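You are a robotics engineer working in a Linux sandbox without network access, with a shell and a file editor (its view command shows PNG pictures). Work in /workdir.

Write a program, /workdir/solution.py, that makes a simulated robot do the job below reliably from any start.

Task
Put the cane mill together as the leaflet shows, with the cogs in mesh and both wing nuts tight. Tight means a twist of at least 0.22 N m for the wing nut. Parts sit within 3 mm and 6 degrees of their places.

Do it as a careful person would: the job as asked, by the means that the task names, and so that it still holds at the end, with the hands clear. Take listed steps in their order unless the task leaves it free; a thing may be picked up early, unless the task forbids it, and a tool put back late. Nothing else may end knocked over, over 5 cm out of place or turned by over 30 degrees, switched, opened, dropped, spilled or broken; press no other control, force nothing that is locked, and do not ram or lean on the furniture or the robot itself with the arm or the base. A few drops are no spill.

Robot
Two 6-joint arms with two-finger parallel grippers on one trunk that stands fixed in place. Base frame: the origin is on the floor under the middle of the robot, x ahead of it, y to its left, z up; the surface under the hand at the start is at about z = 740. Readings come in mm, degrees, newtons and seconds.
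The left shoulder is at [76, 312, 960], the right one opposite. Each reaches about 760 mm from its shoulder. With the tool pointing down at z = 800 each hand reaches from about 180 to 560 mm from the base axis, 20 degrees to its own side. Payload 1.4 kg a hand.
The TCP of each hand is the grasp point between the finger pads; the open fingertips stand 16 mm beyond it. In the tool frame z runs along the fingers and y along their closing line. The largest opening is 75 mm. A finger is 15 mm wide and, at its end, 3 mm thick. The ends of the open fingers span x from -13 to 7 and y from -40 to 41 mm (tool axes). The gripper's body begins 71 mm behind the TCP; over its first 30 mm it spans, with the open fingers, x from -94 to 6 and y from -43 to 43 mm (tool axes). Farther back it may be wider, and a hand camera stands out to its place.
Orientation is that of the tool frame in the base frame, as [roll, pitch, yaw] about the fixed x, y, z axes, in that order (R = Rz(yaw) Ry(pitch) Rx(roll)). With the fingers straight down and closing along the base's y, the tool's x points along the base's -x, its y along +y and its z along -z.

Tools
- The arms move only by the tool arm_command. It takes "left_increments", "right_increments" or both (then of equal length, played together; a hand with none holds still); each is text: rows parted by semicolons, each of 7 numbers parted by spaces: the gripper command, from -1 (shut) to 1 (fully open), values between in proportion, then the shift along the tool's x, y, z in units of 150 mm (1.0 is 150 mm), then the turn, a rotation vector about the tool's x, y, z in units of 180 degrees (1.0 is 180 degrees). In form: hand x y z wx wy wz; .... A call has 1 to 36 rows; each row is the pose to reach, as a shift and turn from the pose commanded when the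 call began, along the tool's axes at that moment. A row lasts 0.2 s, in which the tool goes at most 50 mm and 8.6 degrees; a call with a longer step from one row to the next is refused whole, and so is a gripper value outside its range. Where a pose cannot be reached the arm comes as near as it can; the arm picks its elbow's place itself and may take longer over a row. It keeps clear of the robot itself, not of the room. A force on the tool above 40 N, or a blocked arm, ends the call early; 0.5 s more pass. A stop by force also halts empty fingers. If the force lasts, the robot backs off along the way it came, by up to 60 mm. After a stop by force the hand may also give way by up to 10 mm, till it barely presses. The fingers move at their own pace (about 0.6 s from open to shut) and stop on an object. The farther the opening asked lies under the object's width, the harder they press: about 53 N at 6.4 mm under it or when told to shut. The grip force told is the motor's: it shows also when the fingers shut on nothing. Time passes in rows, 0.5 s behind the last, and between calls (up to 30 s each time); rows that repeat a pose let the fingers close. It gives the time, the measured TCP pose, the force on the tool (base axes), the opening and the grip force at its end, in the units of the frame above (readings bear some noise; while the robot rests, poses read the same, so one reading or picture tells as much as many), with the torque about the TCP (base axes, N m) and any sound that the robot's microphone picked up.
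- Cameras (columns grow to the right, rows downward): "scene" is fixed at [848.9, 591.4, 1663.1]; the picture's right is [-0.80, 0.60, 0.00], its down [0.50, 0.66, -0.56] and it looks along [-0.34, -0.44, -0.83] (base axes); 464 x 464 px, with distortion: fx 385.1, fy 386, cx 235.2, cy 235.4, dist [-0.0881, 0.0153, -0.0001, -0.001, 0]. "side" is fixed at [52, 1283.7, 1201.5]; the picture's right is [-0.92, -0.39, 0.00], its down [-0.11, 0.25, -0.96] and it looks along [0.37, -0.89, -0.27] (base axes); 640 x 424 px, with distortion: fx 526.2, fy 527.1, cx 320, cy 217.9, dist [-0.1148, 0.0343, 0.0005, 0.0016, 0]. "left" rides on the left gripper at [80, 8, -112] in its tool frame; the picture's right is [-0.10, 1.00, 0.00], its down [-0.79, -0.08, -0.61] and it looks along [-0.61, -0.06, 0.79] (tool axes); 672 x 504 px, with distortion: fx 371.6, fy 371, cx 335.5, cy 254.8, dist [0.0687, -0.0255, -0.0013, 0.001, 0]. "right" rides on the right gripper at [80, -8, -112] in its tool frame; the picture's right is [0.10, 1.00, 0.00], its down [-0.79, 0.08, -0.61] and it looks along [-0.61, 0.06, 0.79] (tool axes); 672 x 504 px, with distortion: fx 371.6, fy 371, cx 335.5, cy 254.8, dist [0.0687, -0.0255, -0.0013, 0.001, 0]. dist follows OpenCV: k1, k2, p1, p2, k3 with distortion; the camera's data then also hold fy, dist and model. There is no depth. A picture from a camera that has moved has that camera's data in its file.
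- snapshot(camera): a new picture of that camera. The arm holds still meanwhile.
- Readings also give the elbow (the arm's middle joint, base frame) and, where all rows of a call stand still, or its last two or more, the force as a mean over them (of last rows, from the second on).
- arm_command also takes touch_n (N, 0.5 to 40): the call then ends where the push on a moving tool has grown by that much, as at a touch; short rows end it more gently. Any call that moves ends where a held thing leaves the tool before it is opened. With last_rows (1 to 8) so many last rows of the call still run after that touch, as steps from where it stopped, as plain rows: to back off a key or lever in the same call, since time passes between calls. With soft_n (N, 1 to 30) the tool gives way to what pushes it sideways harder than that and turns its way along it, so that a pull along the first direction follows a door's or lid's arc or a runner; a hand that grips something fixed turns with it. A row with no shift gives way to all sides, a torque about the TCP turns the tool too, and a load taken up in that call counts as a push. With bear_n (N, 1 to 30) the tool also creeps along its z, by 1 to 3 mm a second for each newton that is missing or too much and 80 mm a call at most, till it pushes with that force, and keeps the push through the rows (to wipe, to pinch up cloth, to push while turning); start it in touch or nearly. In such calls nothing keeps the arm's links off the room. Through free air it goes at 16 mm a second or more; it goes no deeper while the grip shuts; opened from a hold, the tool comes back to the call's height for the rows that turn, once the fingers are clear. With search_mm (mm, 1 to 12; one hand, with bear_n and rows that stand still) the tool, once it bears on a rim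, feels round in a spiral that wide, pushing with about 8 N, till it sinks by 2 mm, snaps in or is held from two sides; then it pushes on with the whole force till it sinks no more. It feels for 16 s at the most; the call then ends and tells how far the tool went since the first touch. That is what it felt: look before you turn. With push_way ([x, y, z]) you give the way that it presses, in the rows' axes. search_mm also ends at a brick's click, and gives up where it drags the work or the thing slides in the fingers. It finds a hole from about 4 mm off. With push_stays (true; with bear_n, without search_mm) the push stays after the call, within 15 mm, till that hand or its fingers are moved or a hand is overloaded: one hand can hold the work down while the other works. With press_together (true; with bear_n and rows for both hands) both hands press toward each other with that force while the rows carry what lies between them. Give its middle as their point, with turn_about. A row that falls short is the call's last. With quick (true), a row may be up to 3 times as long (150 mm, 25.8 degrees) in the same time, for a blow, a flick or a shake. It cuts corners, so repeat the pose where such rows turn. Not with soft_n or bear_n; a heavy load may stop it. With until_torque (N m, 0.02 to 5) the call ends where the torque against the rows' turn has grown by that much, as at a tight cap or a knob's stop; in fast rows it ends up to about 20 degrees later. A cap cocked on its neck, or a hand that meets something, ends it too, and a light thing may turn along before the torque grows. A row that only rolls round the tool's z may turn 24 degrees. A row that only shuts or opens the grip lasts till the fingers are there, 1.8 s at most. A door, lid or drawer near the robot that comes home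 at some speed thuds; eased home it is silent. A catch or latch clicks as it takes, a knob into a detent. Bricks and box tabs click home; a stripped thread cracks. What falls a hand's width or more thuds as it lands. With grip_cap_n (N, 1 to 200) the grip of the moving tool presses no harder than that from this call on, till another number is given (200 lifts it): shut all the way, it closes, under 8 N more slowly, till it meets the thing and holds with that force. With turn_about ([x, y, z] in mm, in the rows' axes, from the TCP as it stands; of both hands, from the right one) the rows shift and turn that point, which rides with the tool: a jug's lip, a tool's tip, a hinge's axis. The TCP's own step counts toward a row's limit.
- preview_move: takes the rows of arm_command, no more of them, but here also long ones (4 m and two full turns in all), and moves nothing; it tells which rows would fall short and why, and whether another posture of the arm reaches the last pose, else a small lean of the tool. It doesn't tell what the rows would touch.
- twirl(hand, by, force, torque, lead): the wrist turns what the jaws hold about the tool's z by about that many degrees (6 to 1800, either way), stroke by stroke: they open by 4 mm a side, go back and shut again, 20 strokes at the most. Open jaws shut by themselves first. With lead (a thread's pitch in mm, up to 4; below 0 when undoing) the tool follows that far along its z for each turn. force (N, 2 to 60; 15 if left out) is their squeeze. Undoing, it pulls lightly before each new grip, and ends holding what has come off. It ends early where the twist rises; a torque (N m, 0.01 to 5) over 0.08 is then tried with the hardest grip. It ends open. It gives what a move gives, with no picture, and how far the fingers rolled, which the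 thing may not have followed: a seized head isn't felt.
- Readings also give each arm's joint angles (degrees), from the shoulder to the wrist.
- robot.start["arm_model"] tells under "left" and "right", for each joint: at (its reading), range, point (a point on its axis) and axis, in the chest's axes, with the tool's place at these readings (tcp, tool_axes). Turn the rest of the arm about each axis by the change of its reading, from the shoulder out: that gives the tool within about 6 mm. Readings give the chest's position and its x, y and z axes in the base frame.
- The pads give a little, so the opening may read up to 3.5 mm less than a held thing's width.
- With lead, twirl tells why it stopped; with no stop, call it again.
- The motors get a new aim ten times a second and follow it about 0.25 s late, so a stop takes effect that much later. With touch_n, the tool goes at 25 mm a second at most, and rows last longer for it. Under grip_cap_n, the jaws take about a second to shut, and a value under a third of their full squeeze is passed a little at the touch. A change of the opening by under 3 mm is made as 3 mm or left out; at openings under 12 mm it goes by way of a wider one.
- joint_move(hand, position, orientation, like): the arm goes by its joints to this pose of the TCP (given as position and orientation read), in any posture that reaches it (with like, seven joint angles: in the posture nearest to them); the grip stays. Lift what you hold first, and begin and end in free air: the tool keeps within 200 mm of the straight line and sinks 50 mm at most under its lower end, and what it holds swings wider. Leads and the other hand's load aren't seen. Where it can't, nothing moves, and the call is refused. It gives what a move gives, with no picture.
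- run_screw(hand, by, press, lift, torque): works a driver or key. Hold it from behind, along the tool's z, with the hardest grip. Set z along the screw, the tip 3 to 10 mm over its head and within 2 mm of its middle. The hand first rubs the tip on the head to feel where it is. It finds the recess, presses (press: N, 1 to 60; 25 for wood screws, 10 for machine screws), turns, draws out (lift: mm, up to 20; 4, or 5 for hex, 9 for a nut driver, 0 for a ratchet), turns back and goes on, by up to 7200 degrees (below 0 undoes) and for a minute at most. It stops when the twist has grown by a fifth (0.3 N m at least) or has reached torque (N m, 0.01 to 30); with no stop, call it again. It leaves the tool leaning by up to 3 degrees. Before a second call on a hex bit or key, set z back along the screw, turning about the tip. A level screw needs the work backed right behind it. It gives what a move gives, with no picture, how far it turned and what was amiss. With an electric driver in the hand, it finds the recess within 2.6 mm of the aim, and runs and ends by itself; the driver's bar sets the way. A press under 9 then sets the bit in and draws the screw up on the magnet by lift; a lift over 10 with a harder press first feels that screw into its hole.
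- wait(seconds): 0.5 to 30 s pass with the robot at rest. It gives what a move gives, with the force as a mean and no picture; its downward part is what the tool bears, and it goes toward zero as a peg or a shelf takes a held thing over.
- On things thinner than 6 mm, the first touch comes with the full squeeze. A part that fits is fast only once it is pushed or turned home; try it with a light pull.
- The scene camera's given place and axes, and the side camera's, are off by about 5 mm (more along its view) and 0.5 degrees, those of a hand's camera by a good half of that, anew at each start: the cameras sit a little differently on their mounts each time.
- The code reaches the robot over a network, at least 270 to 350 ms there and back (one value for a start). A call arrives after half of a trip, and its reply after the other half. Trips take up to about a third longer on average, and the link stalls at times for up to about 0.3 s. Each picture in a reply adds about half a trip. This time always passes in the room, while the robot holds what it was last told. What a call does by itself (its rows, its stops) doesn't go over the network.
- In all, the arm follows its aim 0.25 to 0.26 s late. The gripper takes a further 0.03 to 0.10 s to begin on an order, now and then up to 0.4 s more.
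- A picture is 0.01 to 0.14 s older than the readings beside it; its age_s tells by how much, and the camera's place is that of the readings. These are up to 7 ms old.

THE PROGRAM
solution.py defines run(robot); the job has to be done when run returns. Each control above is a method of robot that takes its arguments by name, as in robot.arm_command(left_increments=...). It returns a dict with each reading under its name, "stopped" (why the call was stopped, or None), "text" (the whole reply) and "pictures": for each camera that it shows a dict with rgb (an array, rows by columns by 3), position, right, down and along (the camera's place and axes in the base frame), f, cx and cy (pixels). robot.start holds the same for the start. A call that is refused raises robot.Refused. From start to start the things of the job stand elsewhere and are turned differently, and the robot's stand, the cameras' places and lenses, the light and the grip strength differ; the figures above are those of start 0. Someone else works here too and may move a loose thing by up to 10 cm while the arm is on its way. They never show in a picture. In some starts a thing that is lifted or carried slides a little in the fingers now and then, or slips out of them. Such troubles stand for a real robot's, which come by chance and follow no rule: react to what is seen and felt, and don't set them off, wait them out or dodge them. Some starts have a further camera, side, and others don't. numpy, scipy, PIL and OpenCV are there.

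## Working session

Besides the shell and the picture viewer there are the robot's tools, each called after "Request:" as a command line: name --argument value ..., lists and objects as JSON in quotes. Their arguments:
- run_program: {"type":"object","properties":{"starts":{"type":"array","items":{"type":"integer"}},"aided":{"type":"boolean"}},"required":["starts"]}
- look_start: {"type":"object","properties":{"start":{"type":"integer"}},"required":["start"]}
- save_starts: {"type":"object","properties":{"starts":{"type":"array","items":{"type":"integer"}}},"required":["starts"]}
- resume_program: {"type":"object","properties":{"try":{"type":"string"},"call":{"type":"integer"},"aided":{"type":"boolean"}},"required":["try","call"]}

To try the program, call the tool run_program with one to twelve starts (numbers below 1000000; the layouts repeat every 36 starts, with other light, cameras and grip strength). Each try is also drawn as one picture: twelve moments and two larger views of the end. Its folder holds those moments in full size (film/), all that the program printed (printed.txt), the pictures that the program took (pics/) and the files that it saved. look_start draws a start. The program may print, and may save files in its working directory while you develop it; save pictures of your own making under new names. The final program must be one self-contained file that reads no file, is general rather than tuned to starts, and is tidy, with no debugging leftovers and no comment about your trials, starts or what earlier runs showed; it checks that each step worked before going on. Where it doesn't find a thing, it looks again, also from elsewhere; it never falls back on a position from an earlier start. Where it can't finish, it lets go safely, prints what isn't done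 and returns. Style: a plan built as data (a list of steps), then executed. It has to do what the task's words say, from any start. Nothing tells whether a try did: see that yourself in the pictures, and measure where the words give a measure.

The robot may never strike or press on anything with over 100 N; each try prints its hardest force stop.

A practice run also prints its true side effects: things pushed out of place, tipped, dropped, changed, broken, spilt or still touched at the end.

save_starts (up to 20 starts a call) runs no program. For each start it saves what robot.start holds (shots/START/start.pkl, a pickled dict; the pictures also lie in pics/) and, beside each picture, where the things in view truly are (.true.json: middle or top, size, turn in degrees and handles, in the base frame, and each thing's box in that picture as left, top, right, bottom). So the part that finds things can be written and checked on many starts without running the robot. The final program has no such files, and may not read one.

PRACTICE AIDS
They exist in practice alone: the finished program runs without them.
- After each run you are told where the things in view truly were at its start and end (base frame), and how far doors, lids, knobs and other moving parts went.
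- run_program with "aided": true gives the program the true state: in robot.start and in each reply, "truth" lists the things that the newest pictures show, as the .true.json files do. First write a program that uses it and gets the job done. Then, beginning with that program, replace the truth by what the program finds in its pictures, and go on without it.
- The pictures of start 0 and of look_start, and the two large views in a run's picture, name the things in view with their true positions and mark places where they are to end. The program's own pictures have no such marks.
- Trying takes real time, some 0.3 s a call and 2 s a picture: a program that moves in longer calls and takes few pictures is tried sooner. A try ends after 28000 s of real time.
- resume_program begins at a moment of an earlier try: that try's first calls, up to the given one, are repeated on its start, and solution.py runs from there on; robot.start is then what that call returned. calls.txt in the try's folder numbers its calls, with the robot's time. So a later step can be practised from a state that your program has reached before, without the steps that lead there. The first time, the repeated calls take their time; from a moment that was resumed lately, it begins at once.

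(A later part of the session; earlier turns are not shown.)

```bash
cd /workdir/runs; for s in 114 ; do echo "=== $s"; awk '/ beam$/{p=1} p' 031_start$s/notes.txt | cut -c1-200 | head -70; done;  for s in 135 113 ; do echo "=== $s"; awk '/ beam$/{p=1} p' 031_start$s/notes.txt | cut -c1-200 | head -90; done
```

```text
=== 114
    331 786 beam
    331 786 plan False right 22.4 [  0.    0.9 -10. ] 0.0 0.0 11.0
    334 799 far 0.8 [ 525.1 -174.9  737.5]
    336 802 near 0.8 [ 523.4 -174.9  737.3]
    343 817 took 43.8 [-0.3  1.  -6.3] [-0.3  0.   0.9]
    347 834 down [-1.1  0.7  0.6] [ 0.   0.3 -0. ] F [ 0.   0.8 -1.1]
    350 838 rests True [ 1.5  1.5  2.   0.2  0.  -0. ]
    350 838 plan False left 21.6 [  0.   0. -10.] 0.0 0.0 11.0
    354 854 far 0.8 [371.6  36.6 739.9]
    356 857 near 0.8 [370.8  36.5 739.6]
    362 869 took 43.8 [ 1.2 -0.8 -7.5] [ 0.4 -0.   1.2]
    365 875 down [-0.3 -1.3 -0.4] [-0.1 -0.1  0. ] F [-2.1  0.4  1.5]
    368 878 rests True [-2.2 -0.2  0.3 -0.4  0.  -0. ]
    368 878 plan False left 21.7 [  0.   0. -10.] 0.0 0.0 11.0
    371 885 far 0.8 [367.2  39.8 740.4]
    373 888 near 0.8 [368.   40.2 739.6]
    379 900 took 43.8 [ 0.2 -0.1 -5.3] [0.3 0.  0.2]
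    382 906 down [ 0.9 -0.3 -0.3] [-0.1 -0.   0.2] F [-1.9 -0.5  1.5]
    385 910 rests True [-1.  -1.   0.1 -0.3  0.   0.4]
    385 910 plan False left 21.7 [  0.   0. -10.] 0.0 0.0 11.0
    388 917 far 0.8 [368.8  39.1 740.5]
    390 920 near 0.8 [368.9  38.9 739.6]
    395 930 took 43.8 [-0.4 -0.1 -6.5] [ 0.3 -0.  -0.1]
    398 936 down [ 0.2 -1.6 -0.4] [-0.3 -0.1  0.1] F [-1.8  0.8  1. ]
    401 940 rests True [-1.9 -0.5  0.1 -0.3  0.   0.1]
    401 940 plan False left 21.7 [  0.   0. -10.] 0.0 0.0 11.0
    404 946 far 0.8 [367.5  39.7 740.4]
    406 949 near 0.8 [368.1  39.2 739.7]
    413 963 took 43.8 [ 1.2  0.5 -5.9] [ 0.6 -0.   0. ]
    416 968 down [ 0.9  0.2 -0. ] [-0.  -0.2  0. ] F [-0.5 -2.1  1.6]
    419 972 rests True [-0.6 -1.1  0.4 -0.3  0.  -0.2]
    419 972 plan False left 21.7 [  0.   0. -10.] 0.0 0.0 11.0
    422 979 far 0.8 [368.6  38.7 740.3]
    424 982 near 0.8 [369.1  39.  739.9]
    430 994 took 43.8 [-0.4  1.1 -6.9] [-0.5 -0.   0.3]
    433 1000 down [ 0.3 -0.5 -0.1] [-0.2  0.1  0.1] F [ 0.1 -1.1  2.4]
    436 1003 rests True [-1.  -1.2  0.1 -0.3  0.   0. ]
    436 1003 plan False left 21.7 [  0.   0. -10.] 0.0 0.0 11.0
    439 1010 far 0.8 [368.   39.5 740.4]
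    441 1013 near 0.8 [369.2  39.4 739.5]
    448 1026 took 43.8 [-0.9  0.5 -5.8] [-1.  -0.   0.8]
    451 1032 down [ 1.4  0.1 -0.9] [-0.  -0.  -0.1] F [ 0.6 -0.4  1.4]
    454 1036 rests True [-0.9 -2.2  0.5 -0.3  0.   0. ]
    454 1036 plan False left 21.7 [  0.   0. -10.] 0.0 0.0 11.0
    457 1043 far 0.8 [368.6  38.2 740.2]
    459 1045 near 0.8 [369.7  38.2 739.7]
    465 1058 took 43.8 [ 0.5 -0.1 -6.2] [ 0.4 -0.  -0.9]
    468 1064 down [ 0.6 -0.8 -0.1] [-0.3  0.1 -0.1] F [-0.7 -1.5  2.4]
    471 1067 rests True [-1.6 -1.1  0.5 -0.3  0.  -0. ]
    471 1067 plan False left 21.7 [  0.   0. -10.] 0.0 0.0 11.0
    474 1074 far 0.8 [367.3  39.1 740. ]
    476 1077 near 0.8 [368.1  39.  739.8]
    482 1089 took 43.8 [-0.2  0.4 -6.1] [-0.3 -0.   0.8]
    485 1094 down [-0.2 -1.7 -0.1] [-0.2  0.1 -0.1] F [-0.3  1.   2.2]
    488 1098 rests True [-2.6 -0.6  0.4 -0.3  0.  -0.1]
    488 1098 plan False left 21.7 [  0.   0. -10.] 0.0 0.0 11.0
    491 1105 far 0.8 [367.9  40.1 740.3]
    493 1108 near 0.8 [368.1  40.4 739.8]
    500 1122 took 43.8 [ 0.6 -0.6 -6.2] [-0.6 -0.  -0.3]
    503 1127 down [ 0.7 -1.1 -0.3] [-0.2  0.2 -0.1] F [-0.5  0.4  2.4]
    506 1131 rests True [-1.7 -1.1  0.3 -0.3  0.   0.1]
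beam: the beam cannot be brought to its place
    507 1133 beam
    507 1133 plan False left 21.7 [  0.   0. -10.] 0.0 0.0 11.0
    509 1138 far 0.8 [368.3  39.8 740.2]
    511 1140 near 0.8 [369.6  39.6 739.5]
    518 1154 took 43.9 [ 0.5 -0.5 -6.1] [ 1.7 -0.  -1.8]
    521 1160 down [-0.8 -2.6 -2.3] [-0.3  0.   0.1] F [-0.8  0.4  1.2]
    524 1163 rests True [-3.6 -0.5  0.3 -0.3  0.   0.1]
    524 1163 plan False left 21.7 [  0.   0. -10.] 0.0 0.0 11.0
=== 135
    332 786 beam
    332 786 plan False right 22.4 [-0.1  3.4 -9.4] 0.0 0.0 11.0
    336 802 far 0.8 [ 573.5 -138.3  736.3]
    338 804 near 0.8 [ 573.4 -137.8  736.1]
    344 817 took 43.8 [-0.5 -0.7 -6.2] [-0.8 -0.  -0.8]
    348 831 down [ 1.6 -3.  -1. ] [-0.6 -0.2  0.3] F [-0.7 -0.9  1.6]
    351 835 rests True [-3.  -1.5  0.1  0.3  0.   0.2]
    351 835 plan False left 21.3 [  0.   0. -10.] 0.0 0.0 11.0
    355 850 far 0.8 [365.5  32.6 740.6]
    357 853 near 0.8 [364.9  31.3 739.8]
    363 865 took 43.8 [-1.1  0.9 -6.4] [ 0.6 -0.   0.3]
    366 870 down [ 0.1 -0.8 -0.2] [-0.3  0.1 -0.1] F [ 0.8 -1.4  1.3]
    369 874 rests True [-1.4 -0.6  0.5 -0.3  0.  -0.1]
    369 874 plan True left 19.4 [ 0.2 -6.4 -7.7] -15.0 0.0 11.0
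    372 883 far 0.7 [369.5  40.  739.9]
    374 886 near 0.6 [369.9  40.2 740. ]
    380 898 took 43.8 [ 0.  -0.5 -6.9] [-0.4 -0.   1. ]
    384 910 slide 0.8
    384 910 staged [-0.2  1.5 84.7] [1.  0.1 0.1] F [-3.7  0.5 -4.4]
    388 916 slide 0.7
    388 916 looked [ 5.   3.3 57.5] [ 1.1 -1.6 -0. ] F [ 4.1 -0.7  0.7]
    391 925 aimed 0.0 [ 2.6  1.4 57.7] [ 0.9 -1.  -0.1] F [ 3.7 -0.8 -3.3]
    392 929 sunk [ 7.7  2.9 55.6] [ 0.7 -2.4 -0.5] F [-4.3  2.6  0.8]
    393 930 pressed [12.4  4.7 54.1] [ 0.6 -3.6 -0.9] F [-5.3  2.2  6.3]
    397 934 slide 0.7
    397 934 looked [ 4.4  1.5 57. ] [ 1.  -2.  -0.2] F [ 2.3 -0.1  0.4]
    400 944 aimed 0.0 [ 3.2  1.6 57.5] [ 1.2 -1.6 -0.3] F [-0.9  0.5 -5. ]
    401 947 sunk [ 7.7  3.6 55.7] [ 1.1 -2.8 -0.7] F [-2.6  1.2  1.6]
    402 949 pressed [11.7  4.1 54.2] [ 0.9 -4.  -1. ] F [-1.1  0.2  5.8]
    406 952 slide 0.6
    406 952 looked [11.6  3.6 56.4] [ 1.2 -4.3 -0.8] F [1.3 0.9 3.2]
    409 962 aimed 0.0 [ 3.8  1.4 58.2] [ 1.3 -2.  -0.5] F [ 2.5 -0.2 -3.8]
    411 967 sunk [10.2  3.4 57.9] [ 1.4 -3.9 -0.9] F [-0.4  0.2 -5.1]
    412 968 pressed [ 9.6  2.7 57. ] [ 1.1 -3.7 -0.9] F [-2.4  0.  -2.3]
    416 972 slide 0.6
    416 972 looked [ 8.4  2.4 56.5] [ 1.1 -3.4 -0.8] F [-3.4  0.3  0.3]
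    419 982 aimed 0.0 [ 3.4  0.3 58.4] [ 0.6 -1.9 -0.1] F [-0.6 -0.5 -5.1]
    420 986 sunk [ 9.1  1.6 56.3] [ 0.2 -3.5 -0.5] F [-4.4  1.9  0.8]
    421 987 pressed [12.5  3.1 54.7] [ 0.2 -4.4 -0.9] F [-2.   1.5  5.3]
    425 991 slide 0.7
    425 991 looked [ 3.3  0.2 56.9] [ 0.9 -2.  -0.2] F [ 1.4 -0.6 -1.5]
    428 1001 aimed 0.0 [ 1.   1.6 57.7] [ 1.3 -1.2 -0.1] F [ 3.1  0.6 -4.3]
    429 1004 sunk [ 6.5  3.1 55.6] [ 1.  -2.6 -0.5] F [-5.2  1.1  0.7]
    430 1006 pressed [ 9.4  4.  54. ] [ 0.9 -3.4 -0.7] F [-3.2  1.5  5.3]
    434 1010 slide 0.6
    434 1010 looked [10.7  3.6 56.4] [ 1.  -3.9 -0.8] F [1.2 0.2 2.1]
    437 1019 aimed 0.0 [ 1.8 -1.6 58.4] [ 0.2 -1.3 -0.3] F [ 2.8 -1.1 -2.8]
    438 1023 sunk [ 7.9 -0.3 56.5] [-0.3 -2.9 -0.8] F [-4.9  1.9  1.7]
    439 1025 pressed [12.1  1.3 54.7] [-0.3 -4.1 -1.1] F [-4.4  2.1  5.8]
    443 1028 slide 0.6
    443 1028 looked [ 4.6  1.4 57. ] [ 0.9 -2.1 -0.4] F [ 4.4 -0.1 -0.6]
    446 1038 aimed 0.0 [ 2.7  2.6 58.5] [ 1.  -1.5 -0. ] F [-1.5  0.7 -5.8]
    447 1042 sunk [ 8.2  3.2 55.7] [ 0.4 -2.9 -0.5] F [-3.3  1.7 -0.1]
    448 1044 pressed [11.9  3.9 53.6] [ 0.2 -4.  -0.8] F [-3.1  1.3  5.5]
    452 1048 slide 0.7
    452 1048 looked [ 5.3  2.8 56.9] [ 1.4 -2.3 -0.2] F [ 1.4  0.8 -1.3]
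    455 1057 aimed 0.0 [ 0.8  0.8 57.9] [ 1.2 -1.  -0.2] F [-1.7 -0.3 -5.2]
    456 1061 sunk [ 6.8  1.3 55.8] [ 0.7 -2.6 -0.8] F [-3.5  1.9  1.2]
    457 1062 pressed [ 9.4  2.6 54.4] [ 0.7 -3.3 -1. ] F [-1.9  1.   5.7]
    461 1066 slide 0.6
    461 1066 looked [10.4  2.5 56.5] [ 0.9 -3.8 -0.9] F [1.7 0.2 2.4]
    464 1076 aimed 0.0 [ 5.  -0.7 58.3] [ 0.2 -2.2 -0.4] F [-2.   0.4 -5.1]
    465 1080 sunk [10.6  0.4 56.5] [-0.1 -3.7 -0.8] F [-5.   1.6  0.5]
    466 1081 pressed [14.2  1.6 55.1] [-0.3 -4.7 -1.1] F [-3.5  1.3  5. ]
    470 1085 slide 0.6
    470 1085 looked [ 4.6 -0.7 56.8] [ 0.7 -2.2 -0.4] F [ 2.   0.3 -0.5]
    473 1096 aimed 0.0 [ 2.4  3.6 57.8] [ 1.7 -1.4 -0.1] F [-0.4  0.6 -5.4]
    474 1099 sunk [ 8.4  4.6 55.6] [ 1.2 -3.  -0.5] F [-5.3  2.4  2.3]
    475 1101 pressed [11.8  5.  53.8] [ 1.  -3.9 -0.8] F [-2.5  1.5  4.8]
    479 1104 slide 0.6
    479 1104 looked [12.8  5.7 56.3] [ 1.4 -4.3 -0.9] F [2.1 0.9 3.2]
    482 1114 aimed 0.0 [ 0.4 -1.9 58.8] [ 0.1 -0.7 -0.3] F [-0.7  0.9 -5.5]
    483 1118 sunk [ 7.7 -0.4 56.8] [-0.3 -2.7 -0.9] F [-4.4  1.5  1.6]
    484 1120 pressed [11.3  0.9 55. ] [-0.3 -3.7 -1.2] F [-2.9  0.3  5.7]
    488 1124 slide 0.6
    488 1124 looked [ 4.9  1.3 57.2] [ 1.2 -2.1 -0.4] F [ 4.9 -0.1  0. ]
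    491 1133 aimed 0.0 [ 4.   0.9 57.6] [ 0.9 -1.8 -0.1] F [-2.   0.6 -5.1]
    492 1136 sunk [ 9.2  2.4 55.8] [ 0.5 -3.2 -0.4] F [-3.   1.1  1.2]
    493 1138 pressed [12.6  2.8 54.1] [ 0.3 -4.2 -0.8] F [-4.   2.4  5.9]
beam: the beam does not go into its place
    499 1157 down [-1.8 -0.6  0.3] [-0.2  0.2  0.1] F [-0.7  1.3  2. ]
    502 1161 rests True [-0.4  1.7  0.4 -0.3 -0.1  0.3]
    502 1161 beam
    502 1161 plan True left 19.5 [ 0.2 -6.4 -7.7] -15.0 0.0 11.0
    504 1166 far 0.7 [368.5  41.3 740.4]
    506 1169 near 0.7 [368.9  41.8 740.1]
    512 1181 took 43.8 [-0.4  0.1 -6.7] [ 0.  -0.  -0.8]
    516 1193 slide 0.7
    516 1193 staged [ 0.3  0.9 84.2] [ 0.7  0.1 -0.1] F [-3.9  0.5 -5.5]
    520 1199 slide 0.7
=== 113
    332 836 beam
    332 836 plan True right 19.9 [ 0.2  6.4 -7.7] 15.0 0.0 11.0
    335 850 far 0.7 [ 547.8 -198.2  737.1]
    337 852 near 0.7 [ 547.3 -197.5  737.7]
    344 867 took 44.1 [-0.8  0.7 -6.3] [-0.2  0.   1.4]
    348 879 slide 0.1 0.1 0.7 0.7
    348 879 staged [  0.2 -16.   84.7] [ 0.2  4.1 -0.5] F [-3.1 -1.5 -5.5]
    352 886 slide 0.6
    352 886 looked [-1.5  0.6 57.2] [1.3 2.3 0.2] F [-2.7 -2.1 -2.2]
    355 896 aimed 0.0 [-0.   2.1 75.8] [ 3.1  2.6 -0.1] F [-2.2 -0.8 -5. ]
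    357 903 sunk [-13.    2.5  52.6] [1.2 5.3 1. ] F [3.  2.  1.9]
    358 905 pressed [-14.2  -0.6  53. ] [0.7 5.9 1.4] F [ 0.9 -0.3  4.2]
    362 908 slide 0.7
    362 908 looked [-9.7  5.1 57.2] [2.8 3.1 0.8] F [-1.3 -0.2 -0.4]
    365 919 aimed 0.0 [-1.6  2.7 67.5] [ 3.3  1.5 -0. ] F [ 1.5  1.4 -4.5]
    367 925 sunk [-14.5   4.5  50.3] [2.1 4.3 1. ] F [2.6 0.7 1. ]
    368 927 pressed [-15.4   1.7  55. ] [1.8 4.8 1.3] F [1.2 0.1 4.8]
    372 931 slide 0.7
    372 931 looked [-6.5  3.2 57.2] [2.4 2.5 0.4] F [-2.9 -1.4 -1.9]
    375 941 aimed 0.0 [-1.   1.3 77.2] [ 3.7  2.  -0. ] F [-0.4 -0.2 -5. ]
    377 948 sunk [-18.7   1.2  49.3] [1.1 5.6 1.6] F [2.2 0.9 4.8]
    378 950 pressed [-23.    0.7  50.6] [1.  6.9 2.1] F [1.3 0.7 8.7]
    382 953 slide 0.2 0.6 0.6 0.6
    382 953 looked [-7.9  2.6 55.4] [2.3 6.7 1. ] F [-1.  -1.2 -0.6]
    385 964 aimed 0.0 [ 1.3  1.9 58.5] [ 3.   4.6 -0.1] F [-0.7 -0.8 -5.7]
    387 969 sunk [-11.1   7.6  50. ] [3.2 7.4 0.7] F [2.9 0.6 0.2]
    388 971 pressed [-10.6   2.   52.3] [2.4 7.7 1. ] F [-1.6 -1.   1.5]
    392 975 slide 0.6
    392 975 looked [-8.8  5.2 56.6] [4.  5.6 0.5] F [-0.5 -1.1  0.9]
    395 985 aimed 0.0 [-2.5 -0.2 56.2] [ 2.9  3.7 -0.1] F [ 0.   0.9 -5.7]
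    397 990 sunk [-17.2   4.9  52.6] [3.8 7.4 1. ] F [2.3 1.3 4.3]
    398 992 pressed [-20.4   4.5  51.7] [3.7 8.3 1.3] F [-1.7 -0.9  6.4]
    402 996 slide 0.7
    402 996 looked [-11.5   0.8  58.1] [4.2 5.  1. ] F [0.2 0.4 2.1]
    405 1006 aimed 0.0 [ 0.4 -0.3 57.9] [4.9 1.8 0.1] F [ 2.9  1.2 -1.6]
    406 1010 sunk [-9.1  8.2 55.5] [6.1 3.8 0.4] F [ 0.1 -0.8  2.5]
    407 1011 pressed [-14.4  10.4  53. ] [6.2 5.  0.8] F [-1.7 -1.   4.8]
      stopped it fell short []
    412 1015 slide 0.4 0.4 0.4 0.0
    412 1015 looked [-14.1   5.5  51.6] [4.7 5.7 1.3] F [2.8 0.6 5.9]
    415 1026 aimed 0.0 [-2.9  9.3 69.8] [ 7.   3.3 -0.2] F [ 0.4 -0.3 -4.9]
    417 1032 sunk [-12.3  10.5  47.6] [5.6 4.9 0.6] F [2.8 0.2 2.8]
    418 1034 pressed [-18.9  14.7  55. ] [6.9 6.8 0.8] F [1.5 0.6 9.3]
    422 1038 slide 0.5 0.6 0.6 0.6
    422 1038 looked [-2.8 -0.8 56.1] [3.8 4.8 0.1] F [-1.4 -1.  -0.2]
    425 1049 aimed 0.0 [-2. -2. 64.] [4.1 5.  0. ] F [-0.7  0.6 -5.3]
    427 1054 sunk [-10.3  -2.5  49. ] [2.9 6.8 0.7] F [1.8 0.5 4.5]
    428 1056 pressed [-12.   -4.8  51.7] [3.  7.5 1. ] F [-1.8 -1.8  6.4]
    432 1060 slide 0.7
    432 1060 looked [-2.2 -5.  56.2] [3.7 3.9 0.6] F [1.5 1.6 0.4]
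    435 1070 aimed 0.0 [ 2.4 -0.1 82.5] [ 7.3  3.9 -0.1] F [-0.3  0.2 -4.5]
    437 1077 sunk [-6.5  3.3 51.4] [5.5 4.6 0.5] F [3.2 0.6 4.7]
    438 1079 pressed [-10.3   1.6  51.8] [5.4 5.8 0.8] F [1.2 0.9 8.6]
    442 1083 slide 0.7
    442 1083 looked [ 0.1 -5.7 55.3] [3.8 4.7 0.4] F [-1.  -0.2  0.7]
    445 1093 aimed 0.0 [-1.3  0.1 56.8] [ 5.5  5.1 -0.1] F [ 2.9  1.  -3.6]
    447 1098 sunk [-15.2  10.8  54.6] [7.2 8.1 0.4] F [ 0.1 -0.6 -0.7]
    448 1100 pressed [-16.7  11.7  52.6] [7.4 8.5 0.5] F [1.  0.2 4.2]
    452 1104 slide 0.5 0.7 0.6 0.6
    452 1104 looked [ 0.6 -3.9 54.5] [4.7 6.2 0.3] F [-0.2 -1.9  2.1]
    455 1115 aimed 11.0 [-1.4  0.2 65.9] [ 6.5  7.2 -0.1] F [-2.5 -1.5 -5.3]
    457 1120 sunk [-10.2   6.9  53.6] [6.9 8.7 0.1] F [3.9 1.9 1.5]
    458 1122 pressed [-7.1  0.  52.5] [5.7 8.3 0.3] F [-1.6 -2.1  1. ]
    462 1126 slide 0.7
    462 1126 looked [ 2.8 -7.5 54.1] [4.9 5.4 0.1] F [-0.1 -1.   1.4]
    465 1137 aimed 11.0 [ 3.2 -1.5 61. ] [ 7.2  5.5 -0.1] F [-0.5 -0.3 -5.4]
    466 1140 sunk [-3.4  4.5 53.8] [7.7 6.5 0. ] F [-3.4 -1.7  0.6]
    467 1142 pressed [-5.2  6.3 51.4] [8.  6.9 0.1] F [0.8 1.7 9.4]
beam: the beam does not go into its place
    473 1161 down [ 0.1 -0.7  0.6] [ 0.  -0.1  0.3] F [-1.1 -0.2  1.1]
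    476 1164 rests True [-0.8  0.4  1.5  0.6 -0.1  0.2]
    476 1164 beam
    476 1164 plan False left 19.8 [  0.   0. -10.] 0.0 0.0 11.0
    479 1181 far 0.8 [370.4  -4.7 739.9]
    481 1184 near 0.8 [369.8  -5.2 739.4]
    487 1197 took 43.7 [ 0.   0.1 -5.8] [ 0.3 -0.   0.4]
    491 1211 down [-1.1 -1.  -1.6] [-0.2  0.1  0.3] F [ 0.5 -0.8  0.8]
    494 1215 rests True [-1.   2.2 -1.4  0.1  0.   0.1]
    494 1215 plan False left 19.7 [  0.   0. -10.] 0.0 0.0 11.0
    497 1222 far 0.8 [448.7 401.9 738.7]
    499 1225 near 0.7 [449.2 401.8 737.8]
beam: the beam has slipped out of the fingers
    506 1239 beam
    510 1248 examined beam 1.4 [448.4 401.4 740.8] 0.4 [ 0. -0.  1.] 137.3 0.0 137.3 0.0 131.3 0.0 131.3 0.0 125.5 179.0 -7.1 178.0 -9.8 173.0
    510 1248 plan False left 19.6 [  0.   0. -10.] 0.0 0.0 11.0
    512 1257 far 0.8 [445.9 402.9 738. ]
    514 1260 near 0.8 [446.3 403.9 738.2]
    520 1272 took 43.7 [-0.5 -0.5 -6.5] [ 0.1 -0.   0.1]
    523 1278 down [-1.2 -0.9 -1.7] [-0.2 -0.   0.3] F [0.2 0.9 0.7]
    526 1282 rests True [-1.   2.2 -1.2  0.1  0.1  0.2]
```

```bash
cd /workdir; for s in 15 2 21 28 49 59 66 8; do echo "=== $s"; awk '/ beam$/{p=1} / right wing nut$/{p=0} p' runs/028_start$s/notes.txt | cut -c1-160 | head -24; done
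```

```text
=== 15
    398 933 beam
    398 933 plan False right 6.8 [  0.   0. -10.] 0.0 0.0 11.0
    402 946 far 0.8 [ 469.6 -164.   738.1]
    404 949 near 0.8 [ 469.7 -163.6  738. ]
beam: the beam has slipped out of the fingers
    413 966 beam
    419 980 examined beam 0.9 [ 464.4 -166.3  740.9] 0.3 0.9 0.0 0.8 0.0 0.8 0.0 0.2 0.0 0.1 23.0
    419 980 plan True left 16.4 [ 0.  -7.1 -7.1] -15.0 0.0 11.0
    422 995 far 0.7 [ 462.7 -166.9  739.9]
    424 998 near 0.6 [ 462.8 -166.6  740.1]
    430 1011 took 43.8 [-0.1  0.1 -6. ] [-3.3  0.   0.7]
    434 1026 staged [ 0.7  0.3 73.8] [ 0.3  1.3 -0.8] F [-4.3  0.8 -5.7]
    438 1031 looked [ 3.6 -2.4 35.4] [-0.7  0.3 -0.6] F [ 4.7 -0.4 -4.6]
    441 1040 aimed 1.6 0.0 [ 1.6 -0.4 32.3] [-0.2  1.6 -0.3] F [-0.6  0.6 -4.2]
    442 1042 sunk [ 2.  -0.7 28.9] [-0.6  1.7 -0.3] F [-1.7  0.3 -3.9]
    443 1044 pressed [ 1.2 -0.8 18.3] [-1.3  2.1 -0.3] F [ 0.5 -0.3 -0.7]
    444 1045 home [ 2.9 -0.7  4.9] [ 0.4 -1.  -0.5] F [ 2.4  0.3 -0.7]
    446 1045 stuck [-0.6 -0.6  3. ] [ 0.4  1.1 -0.2] F [ 2.4  0.3 -0.7]
    448 1050 home [ 0.1 -0.9 -1.6] [-0.5 -0.2 -0.2] F [0.6 0.9 7.2]
    452 1054 left [-0.6 -1.   0.7 -0.2 -0.3 -0.1] 0.4 0.3 0.1 -0.0 0.4 0.0
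=== 2
=== 21
    401 927 beam
    401 927 plan False right 7.8 [  0.   0. -10.] 0.0 0.0 11.0
    405 940 far 0.8 [ 477.3 -159.3  737.4]
    407 943 near 0.8 [ 477.1 -158.6  737.4]
    413 955 took 43.8 [ 0.1  0.6 -5.9] [-0.5 -0.  -1.4]
    417 970 down [ 1.4 -0.2  0.9] [-0.1 -0.1  0.1] F [-2.5 -2.2  1.5]
    420 973 rests 0.7 [-0.8 -1.1  2.2  0.3  0.   0.3]
    420 973 plan False left 3.7 [  0.   0. -10.] 0.0 0.0 11.0
    424 989 far 0.9 [369.3  32.6 740.1]
    426 992 near 0.8 [368.6  31.5 739.7]
    431 1003 took 43.8 [-0.3 -0.1 -6.5] [ 1.5 -0.   0.1]
    434 1015 down [ 0.8 -0.1 -1.6] [-0.  -0.1 -0.1] F [ 0.2 -0.5 -1.3]
    437 1019 rests 0.8 [-0.3  0.8 -2.3  0.1  0.2  0.1]
    437 1019 plan False left 3.7 [  0.   0. -10.] 0.0 0.0 11.0
    439 1024 far 0.8 [449.2 360.7 738.1]
    441 1026 near 0.8 [449.2 360.7 737.8]
    447 1039 took 43.8 [-0.4 -0.1 -5.2] [ 0.9 -0.  -0.5]
    450 1045 down [-0.5 -1.3 -1.7] [-0.3  0.2 -0. ] F [ 0.5 -0.9 -1.6]
    453 1048 rests 0.8 [-0.9  0.8 -2.2  0.1  0.3  0.1]
    453 1048 plan False left 3.7 [  0.   0. -10.] 0.0 0.0 11.0
    456 1055 far 0.8 [449.  360.8 738.2]
    458 1058 near 0.7 [449.  360.9 737.7]
    464 1070 took 44.0 [-0.1  0.3 -6.2] [ 2.3 -0.  -1.7]
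    467 1076 down [-0.2 -0.5 -1.9] [-0.2 -0.1 -0.1] F [ 0.3 -0.4 -1.8]
=== 28
    438 999 beam
    438 999 plan False right 6.6 [-0.   2.6 -9.7] 0.0 0.0 11.0
    441 1011 far 0.8 [ 564.1 -186.9  736.5]
    443 1014 near 0.8 [ 563.8 -187.2  736.6]
    450 1031 took 43.7 [ 3.   1.3 -6.2] [0.7 0.  0.7]
    454 1046 down [-2.   0.2  1.4] [-0.1  0.1  0.2] F [-1.  -2.3  2.4]
    457 1049 rests 0.7 [ 0.3  1.7  3.1  0.3 -0.1  0.1]
    457 1049 plan True left 13.0 [ 0.  -6.4 -7.7] 0.0 0.0 11.0
    461 1062 far 0.8 [352.8  39.4 740.7]
    463 1065 near 0.6 [352.5  38.3 740.3]
    469 1078 took 43.9 [-0.4  0.3 -7.3] [-1.1  0.  -0.1]
    473 1088 staged [ 1.8 -0.3 78.9] [ 0.7  0.5 -0.3] F [-4.7  0.9 -6.7]
    477 1094 looked [-0.7 -1.5 37.1] [-0.2  0.8  0.2] F [ 6.  -1.  -4.2]
    480 1104 aimed 1.5 0.0 [ 1.8  1.7 38.3] [ 0.7  0.5 -0.1] F [ 1.8 -1.2 -4.5]
    481 1106 sunk [ 1.8  0.8 31.5] [-0.1  0.8 -0.1] F [-3.4  3.3 -2.8]
    482 1108 pressed [-0.3 -1.  11.8] [-1.4  2.3 -0.1] F [ 1.6 -1.2 -1.9]
    483 1109 home [ 1.  -0.2  0.2] [ 0.2  0.3 -0.1] F [ 4.8 -1.8  1.5]
    487 1113 left [-0.9 -0.1 -0.1  0.6  0.1  0.3] 0.5 0.1 0.0 0.0 0.4 0.0
=== 49
    308 722 beam
    308 722 plan False right 9.6 [ -0.    0.9 -10. ] 0.0 0.0 11.0
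    311 735 far 0.8 [ 529.4 -149.6  734. ]
    313 738 near 0.8 [ 529.1 -148.1  734.8]
    319 751 took 43.8 [ 0.1  0.7 -5.7] [ 1.7  0.  -3.8]
    323 765 down [-2.3  0.3  1.1] [0.  0.5 0.1] F [0.6 0.2 2.6]
    326 769 rests 0.8 [ 0.4  1.8  2.9  0.5  0.  -0. ]
    326 769 plan True left 13.3 [ 0.  -6.4 -7.7] 0.0 0.0 11.0
    330 783 far 0.7 [352.2  36.9 740.8]
    332 786 near 0.6 [352.3  36.5 741. ]
    339 800 took 43.8 [-0.5 -0.7 -6.7] [-0.   0.   0.7]
    343 811 staged [ 0.2 -0.1 80.9] [0.4 0.4 0.3] F [-4.5  1.  -6.2]
    347 816 looked [ 2.1  0.2 37.7] [ 0.1  0.2 -0.2] F [ 4.7 -2.  -3.6]
    349 823 aimed 0.3 0.0 [ 0.6  0.6 36.8] [ 0.3  0.6 -0.1] F [-1.  -0.4 -3.9]
    350 825 sunk [ 0.5  0.1 32.7] [-0.2  0.7 -0.1] F [-1.9 -0.2 -3.9]
    351 827 pressed [ 0.6 -0.3 18.3] [-1.3  1.1 -0.2] F [-0.1 -1.5 -3. ]
    352 829 home [ 1.4 -0.3 14. ] [ 0.7 -0.4 -0.1] F [ 2.1 -0.2  3.6]
    354 829 stuck [ 0.6 -0.3 14.1] [ 0.7  0.3 -0.2] F [ 2.1 -0.2  3.6]
    356 833 home [ 1.  -0.9 -1.3] [-0.2 -0.2 -0.3] F [1.8 0.4 8.8]
    360 837 left [-0.9 -0.1 -0.4  0.2  0.3 -0.2] 0.4 0.1 0.0 0.0 0.3 0.0
=== 59
    348 810 beam
    348 810 plan True right 18.0 [ 0.1  7.7 -6.4] 15.0 0.0 11.0
    351 823 far 0.6 [ 432.8 -150.2  741.8]
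    353 826 near 0.5 [ 432.3 -149.8  740.7]
    359 839 took 44.0 [-0.3 -0.7 -7.2] [-0.3  0.   1.1]
    363 850 staged [ 0.6  1.7 79.7] [ 1.  -0.4 -0.2] F [-5.3 -1.5 -5.7]
    367 856 looked [ 0.3  2.  42.7] [ 0.8 -0.3 -0.1] F [ 1.   1.1 -3.8]
    369 863 aimed 0.5 0.0 [-0.7  0.9 44.2] [0.5 0.  0.1] F [-1.6 -0.5 -4.8]
    370 866 sunk [-0.4 -0.1 32.7] [-0.5 -0.4  0.1] F [-0.3 -0.2 -3.8]
    371 868 pressed [ 1.6 -0.6 16.2] [-1.7 -1.5 -0.2] F [ 1.5  1.2 -2. ]
    372 870 home [ 0.7 -0.3  5. ] [ 0.3  0.  -0.3] F [ 1.6  0.5 -1.3]
    374 870 stuck [0.5 0.1 5.4] [ 0.8  0.8 -0.2] F [ 1.6  0.5 -1.3]
    376 875 home [ 0.7 -0.1 -2.1] [-0.2 -0.5 -0.3] F [-1.2 -1.3  6.7]
    380 879 left [-0.5  0.1  0.4  0.1  0.6  0.9] 0.5 0.1 0.1 0.0 0.4 0.0
=== 66
    328 770 beam
    328 770 plan False right 7.5 [ 0.   2.6 -9.7] 0.0 0.0 11.0
    331 783 far 0.8 [ 552.9 -153.7  735.4]
    333 786 near 0.8 [ 552.7 -152.5  737.4]
    339 799 took 43.7 [-0.5 -0.5 -5.5] [-0.  0.  1.]
beam: the beam has slipped out of the fingers
    344 815 beam
    350 831 examined beam 0.8 [353.3  34.5 739.1] 0.1 0.8 0.0 0.8 0.0 0.8 0.0 0.8 0.0 0.8 0.0
    350 831 plan True left 14.6 [-0.  -6.4 -7.7] 0.0 0.0 11.0
    352 840 far 0.7 [353.6  34.7 740. ]
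    354 843 near 0.6 [353.5  34.7 740.7]
    362 861 took 43.9 [-0.5 -0.1 -6.4] [0.2 0.  0.3]
    366 872 staged [ 2.9  0.3 78.6] [ 0.1  0.5 -0.8] F [-4.9  1.  -6. ]
    370 878 looked [ 6.8 -1.9 34.7] [-1.  -0.   0.2] F [ 5.2 -2.2 -4.3]
    373 888 aimed 5.7 0.0 [ 5.9 -0.7 33.9] [-0.2  0.8 -0.5] F [-2.3 -0.1 -4.2]
    374 890 sunk [ 6.3 -1.3 33.2] [-0.2  0.7 -0.6] F [-4.9  2.  -4.2]
    375 891 pressed [ 6.4 -0.9 30.6] [-0.4  0.8 -0.6] F [0.9 0.9 4.7]
    379 895 looked [ 4.6 -1.2 35.3] [-0.5 -0.6 -0.7] F [ 5.4 -1.6 -3.9]
    382 905 aimed 3.6 0.0 [ 3.8 -0.4 33.7] [-0.3  0.2 -0.4] F [-0.2  0.3 -4.4]
    383 907 sunk [ 4.5 -0.8 30.2] [-0.6  0.1 -0.4] F [-2.9  0.9 -5.5]
    384 909 pressed [ 4.  -0.9 16.8] [-1.5  0.8 -0.5] F [ 0.1 -0.9 -3.5]
    385 911 home [ 3.6 -0.1  3.4] [ 0.1 -0.7 -0.1] F [ 2.6 -2.  -0.4]
    386 912 home [ 1.5  0.7 -0.8] [0.2 0.  0.2] F [-1.4 -1.   3.3]
    390 916 left [-0.8 -1.5 -0.6 -0.1  0.  -0.3] 0.5 0.1 0.0 0.0 0.4 0.1
=== 8
```

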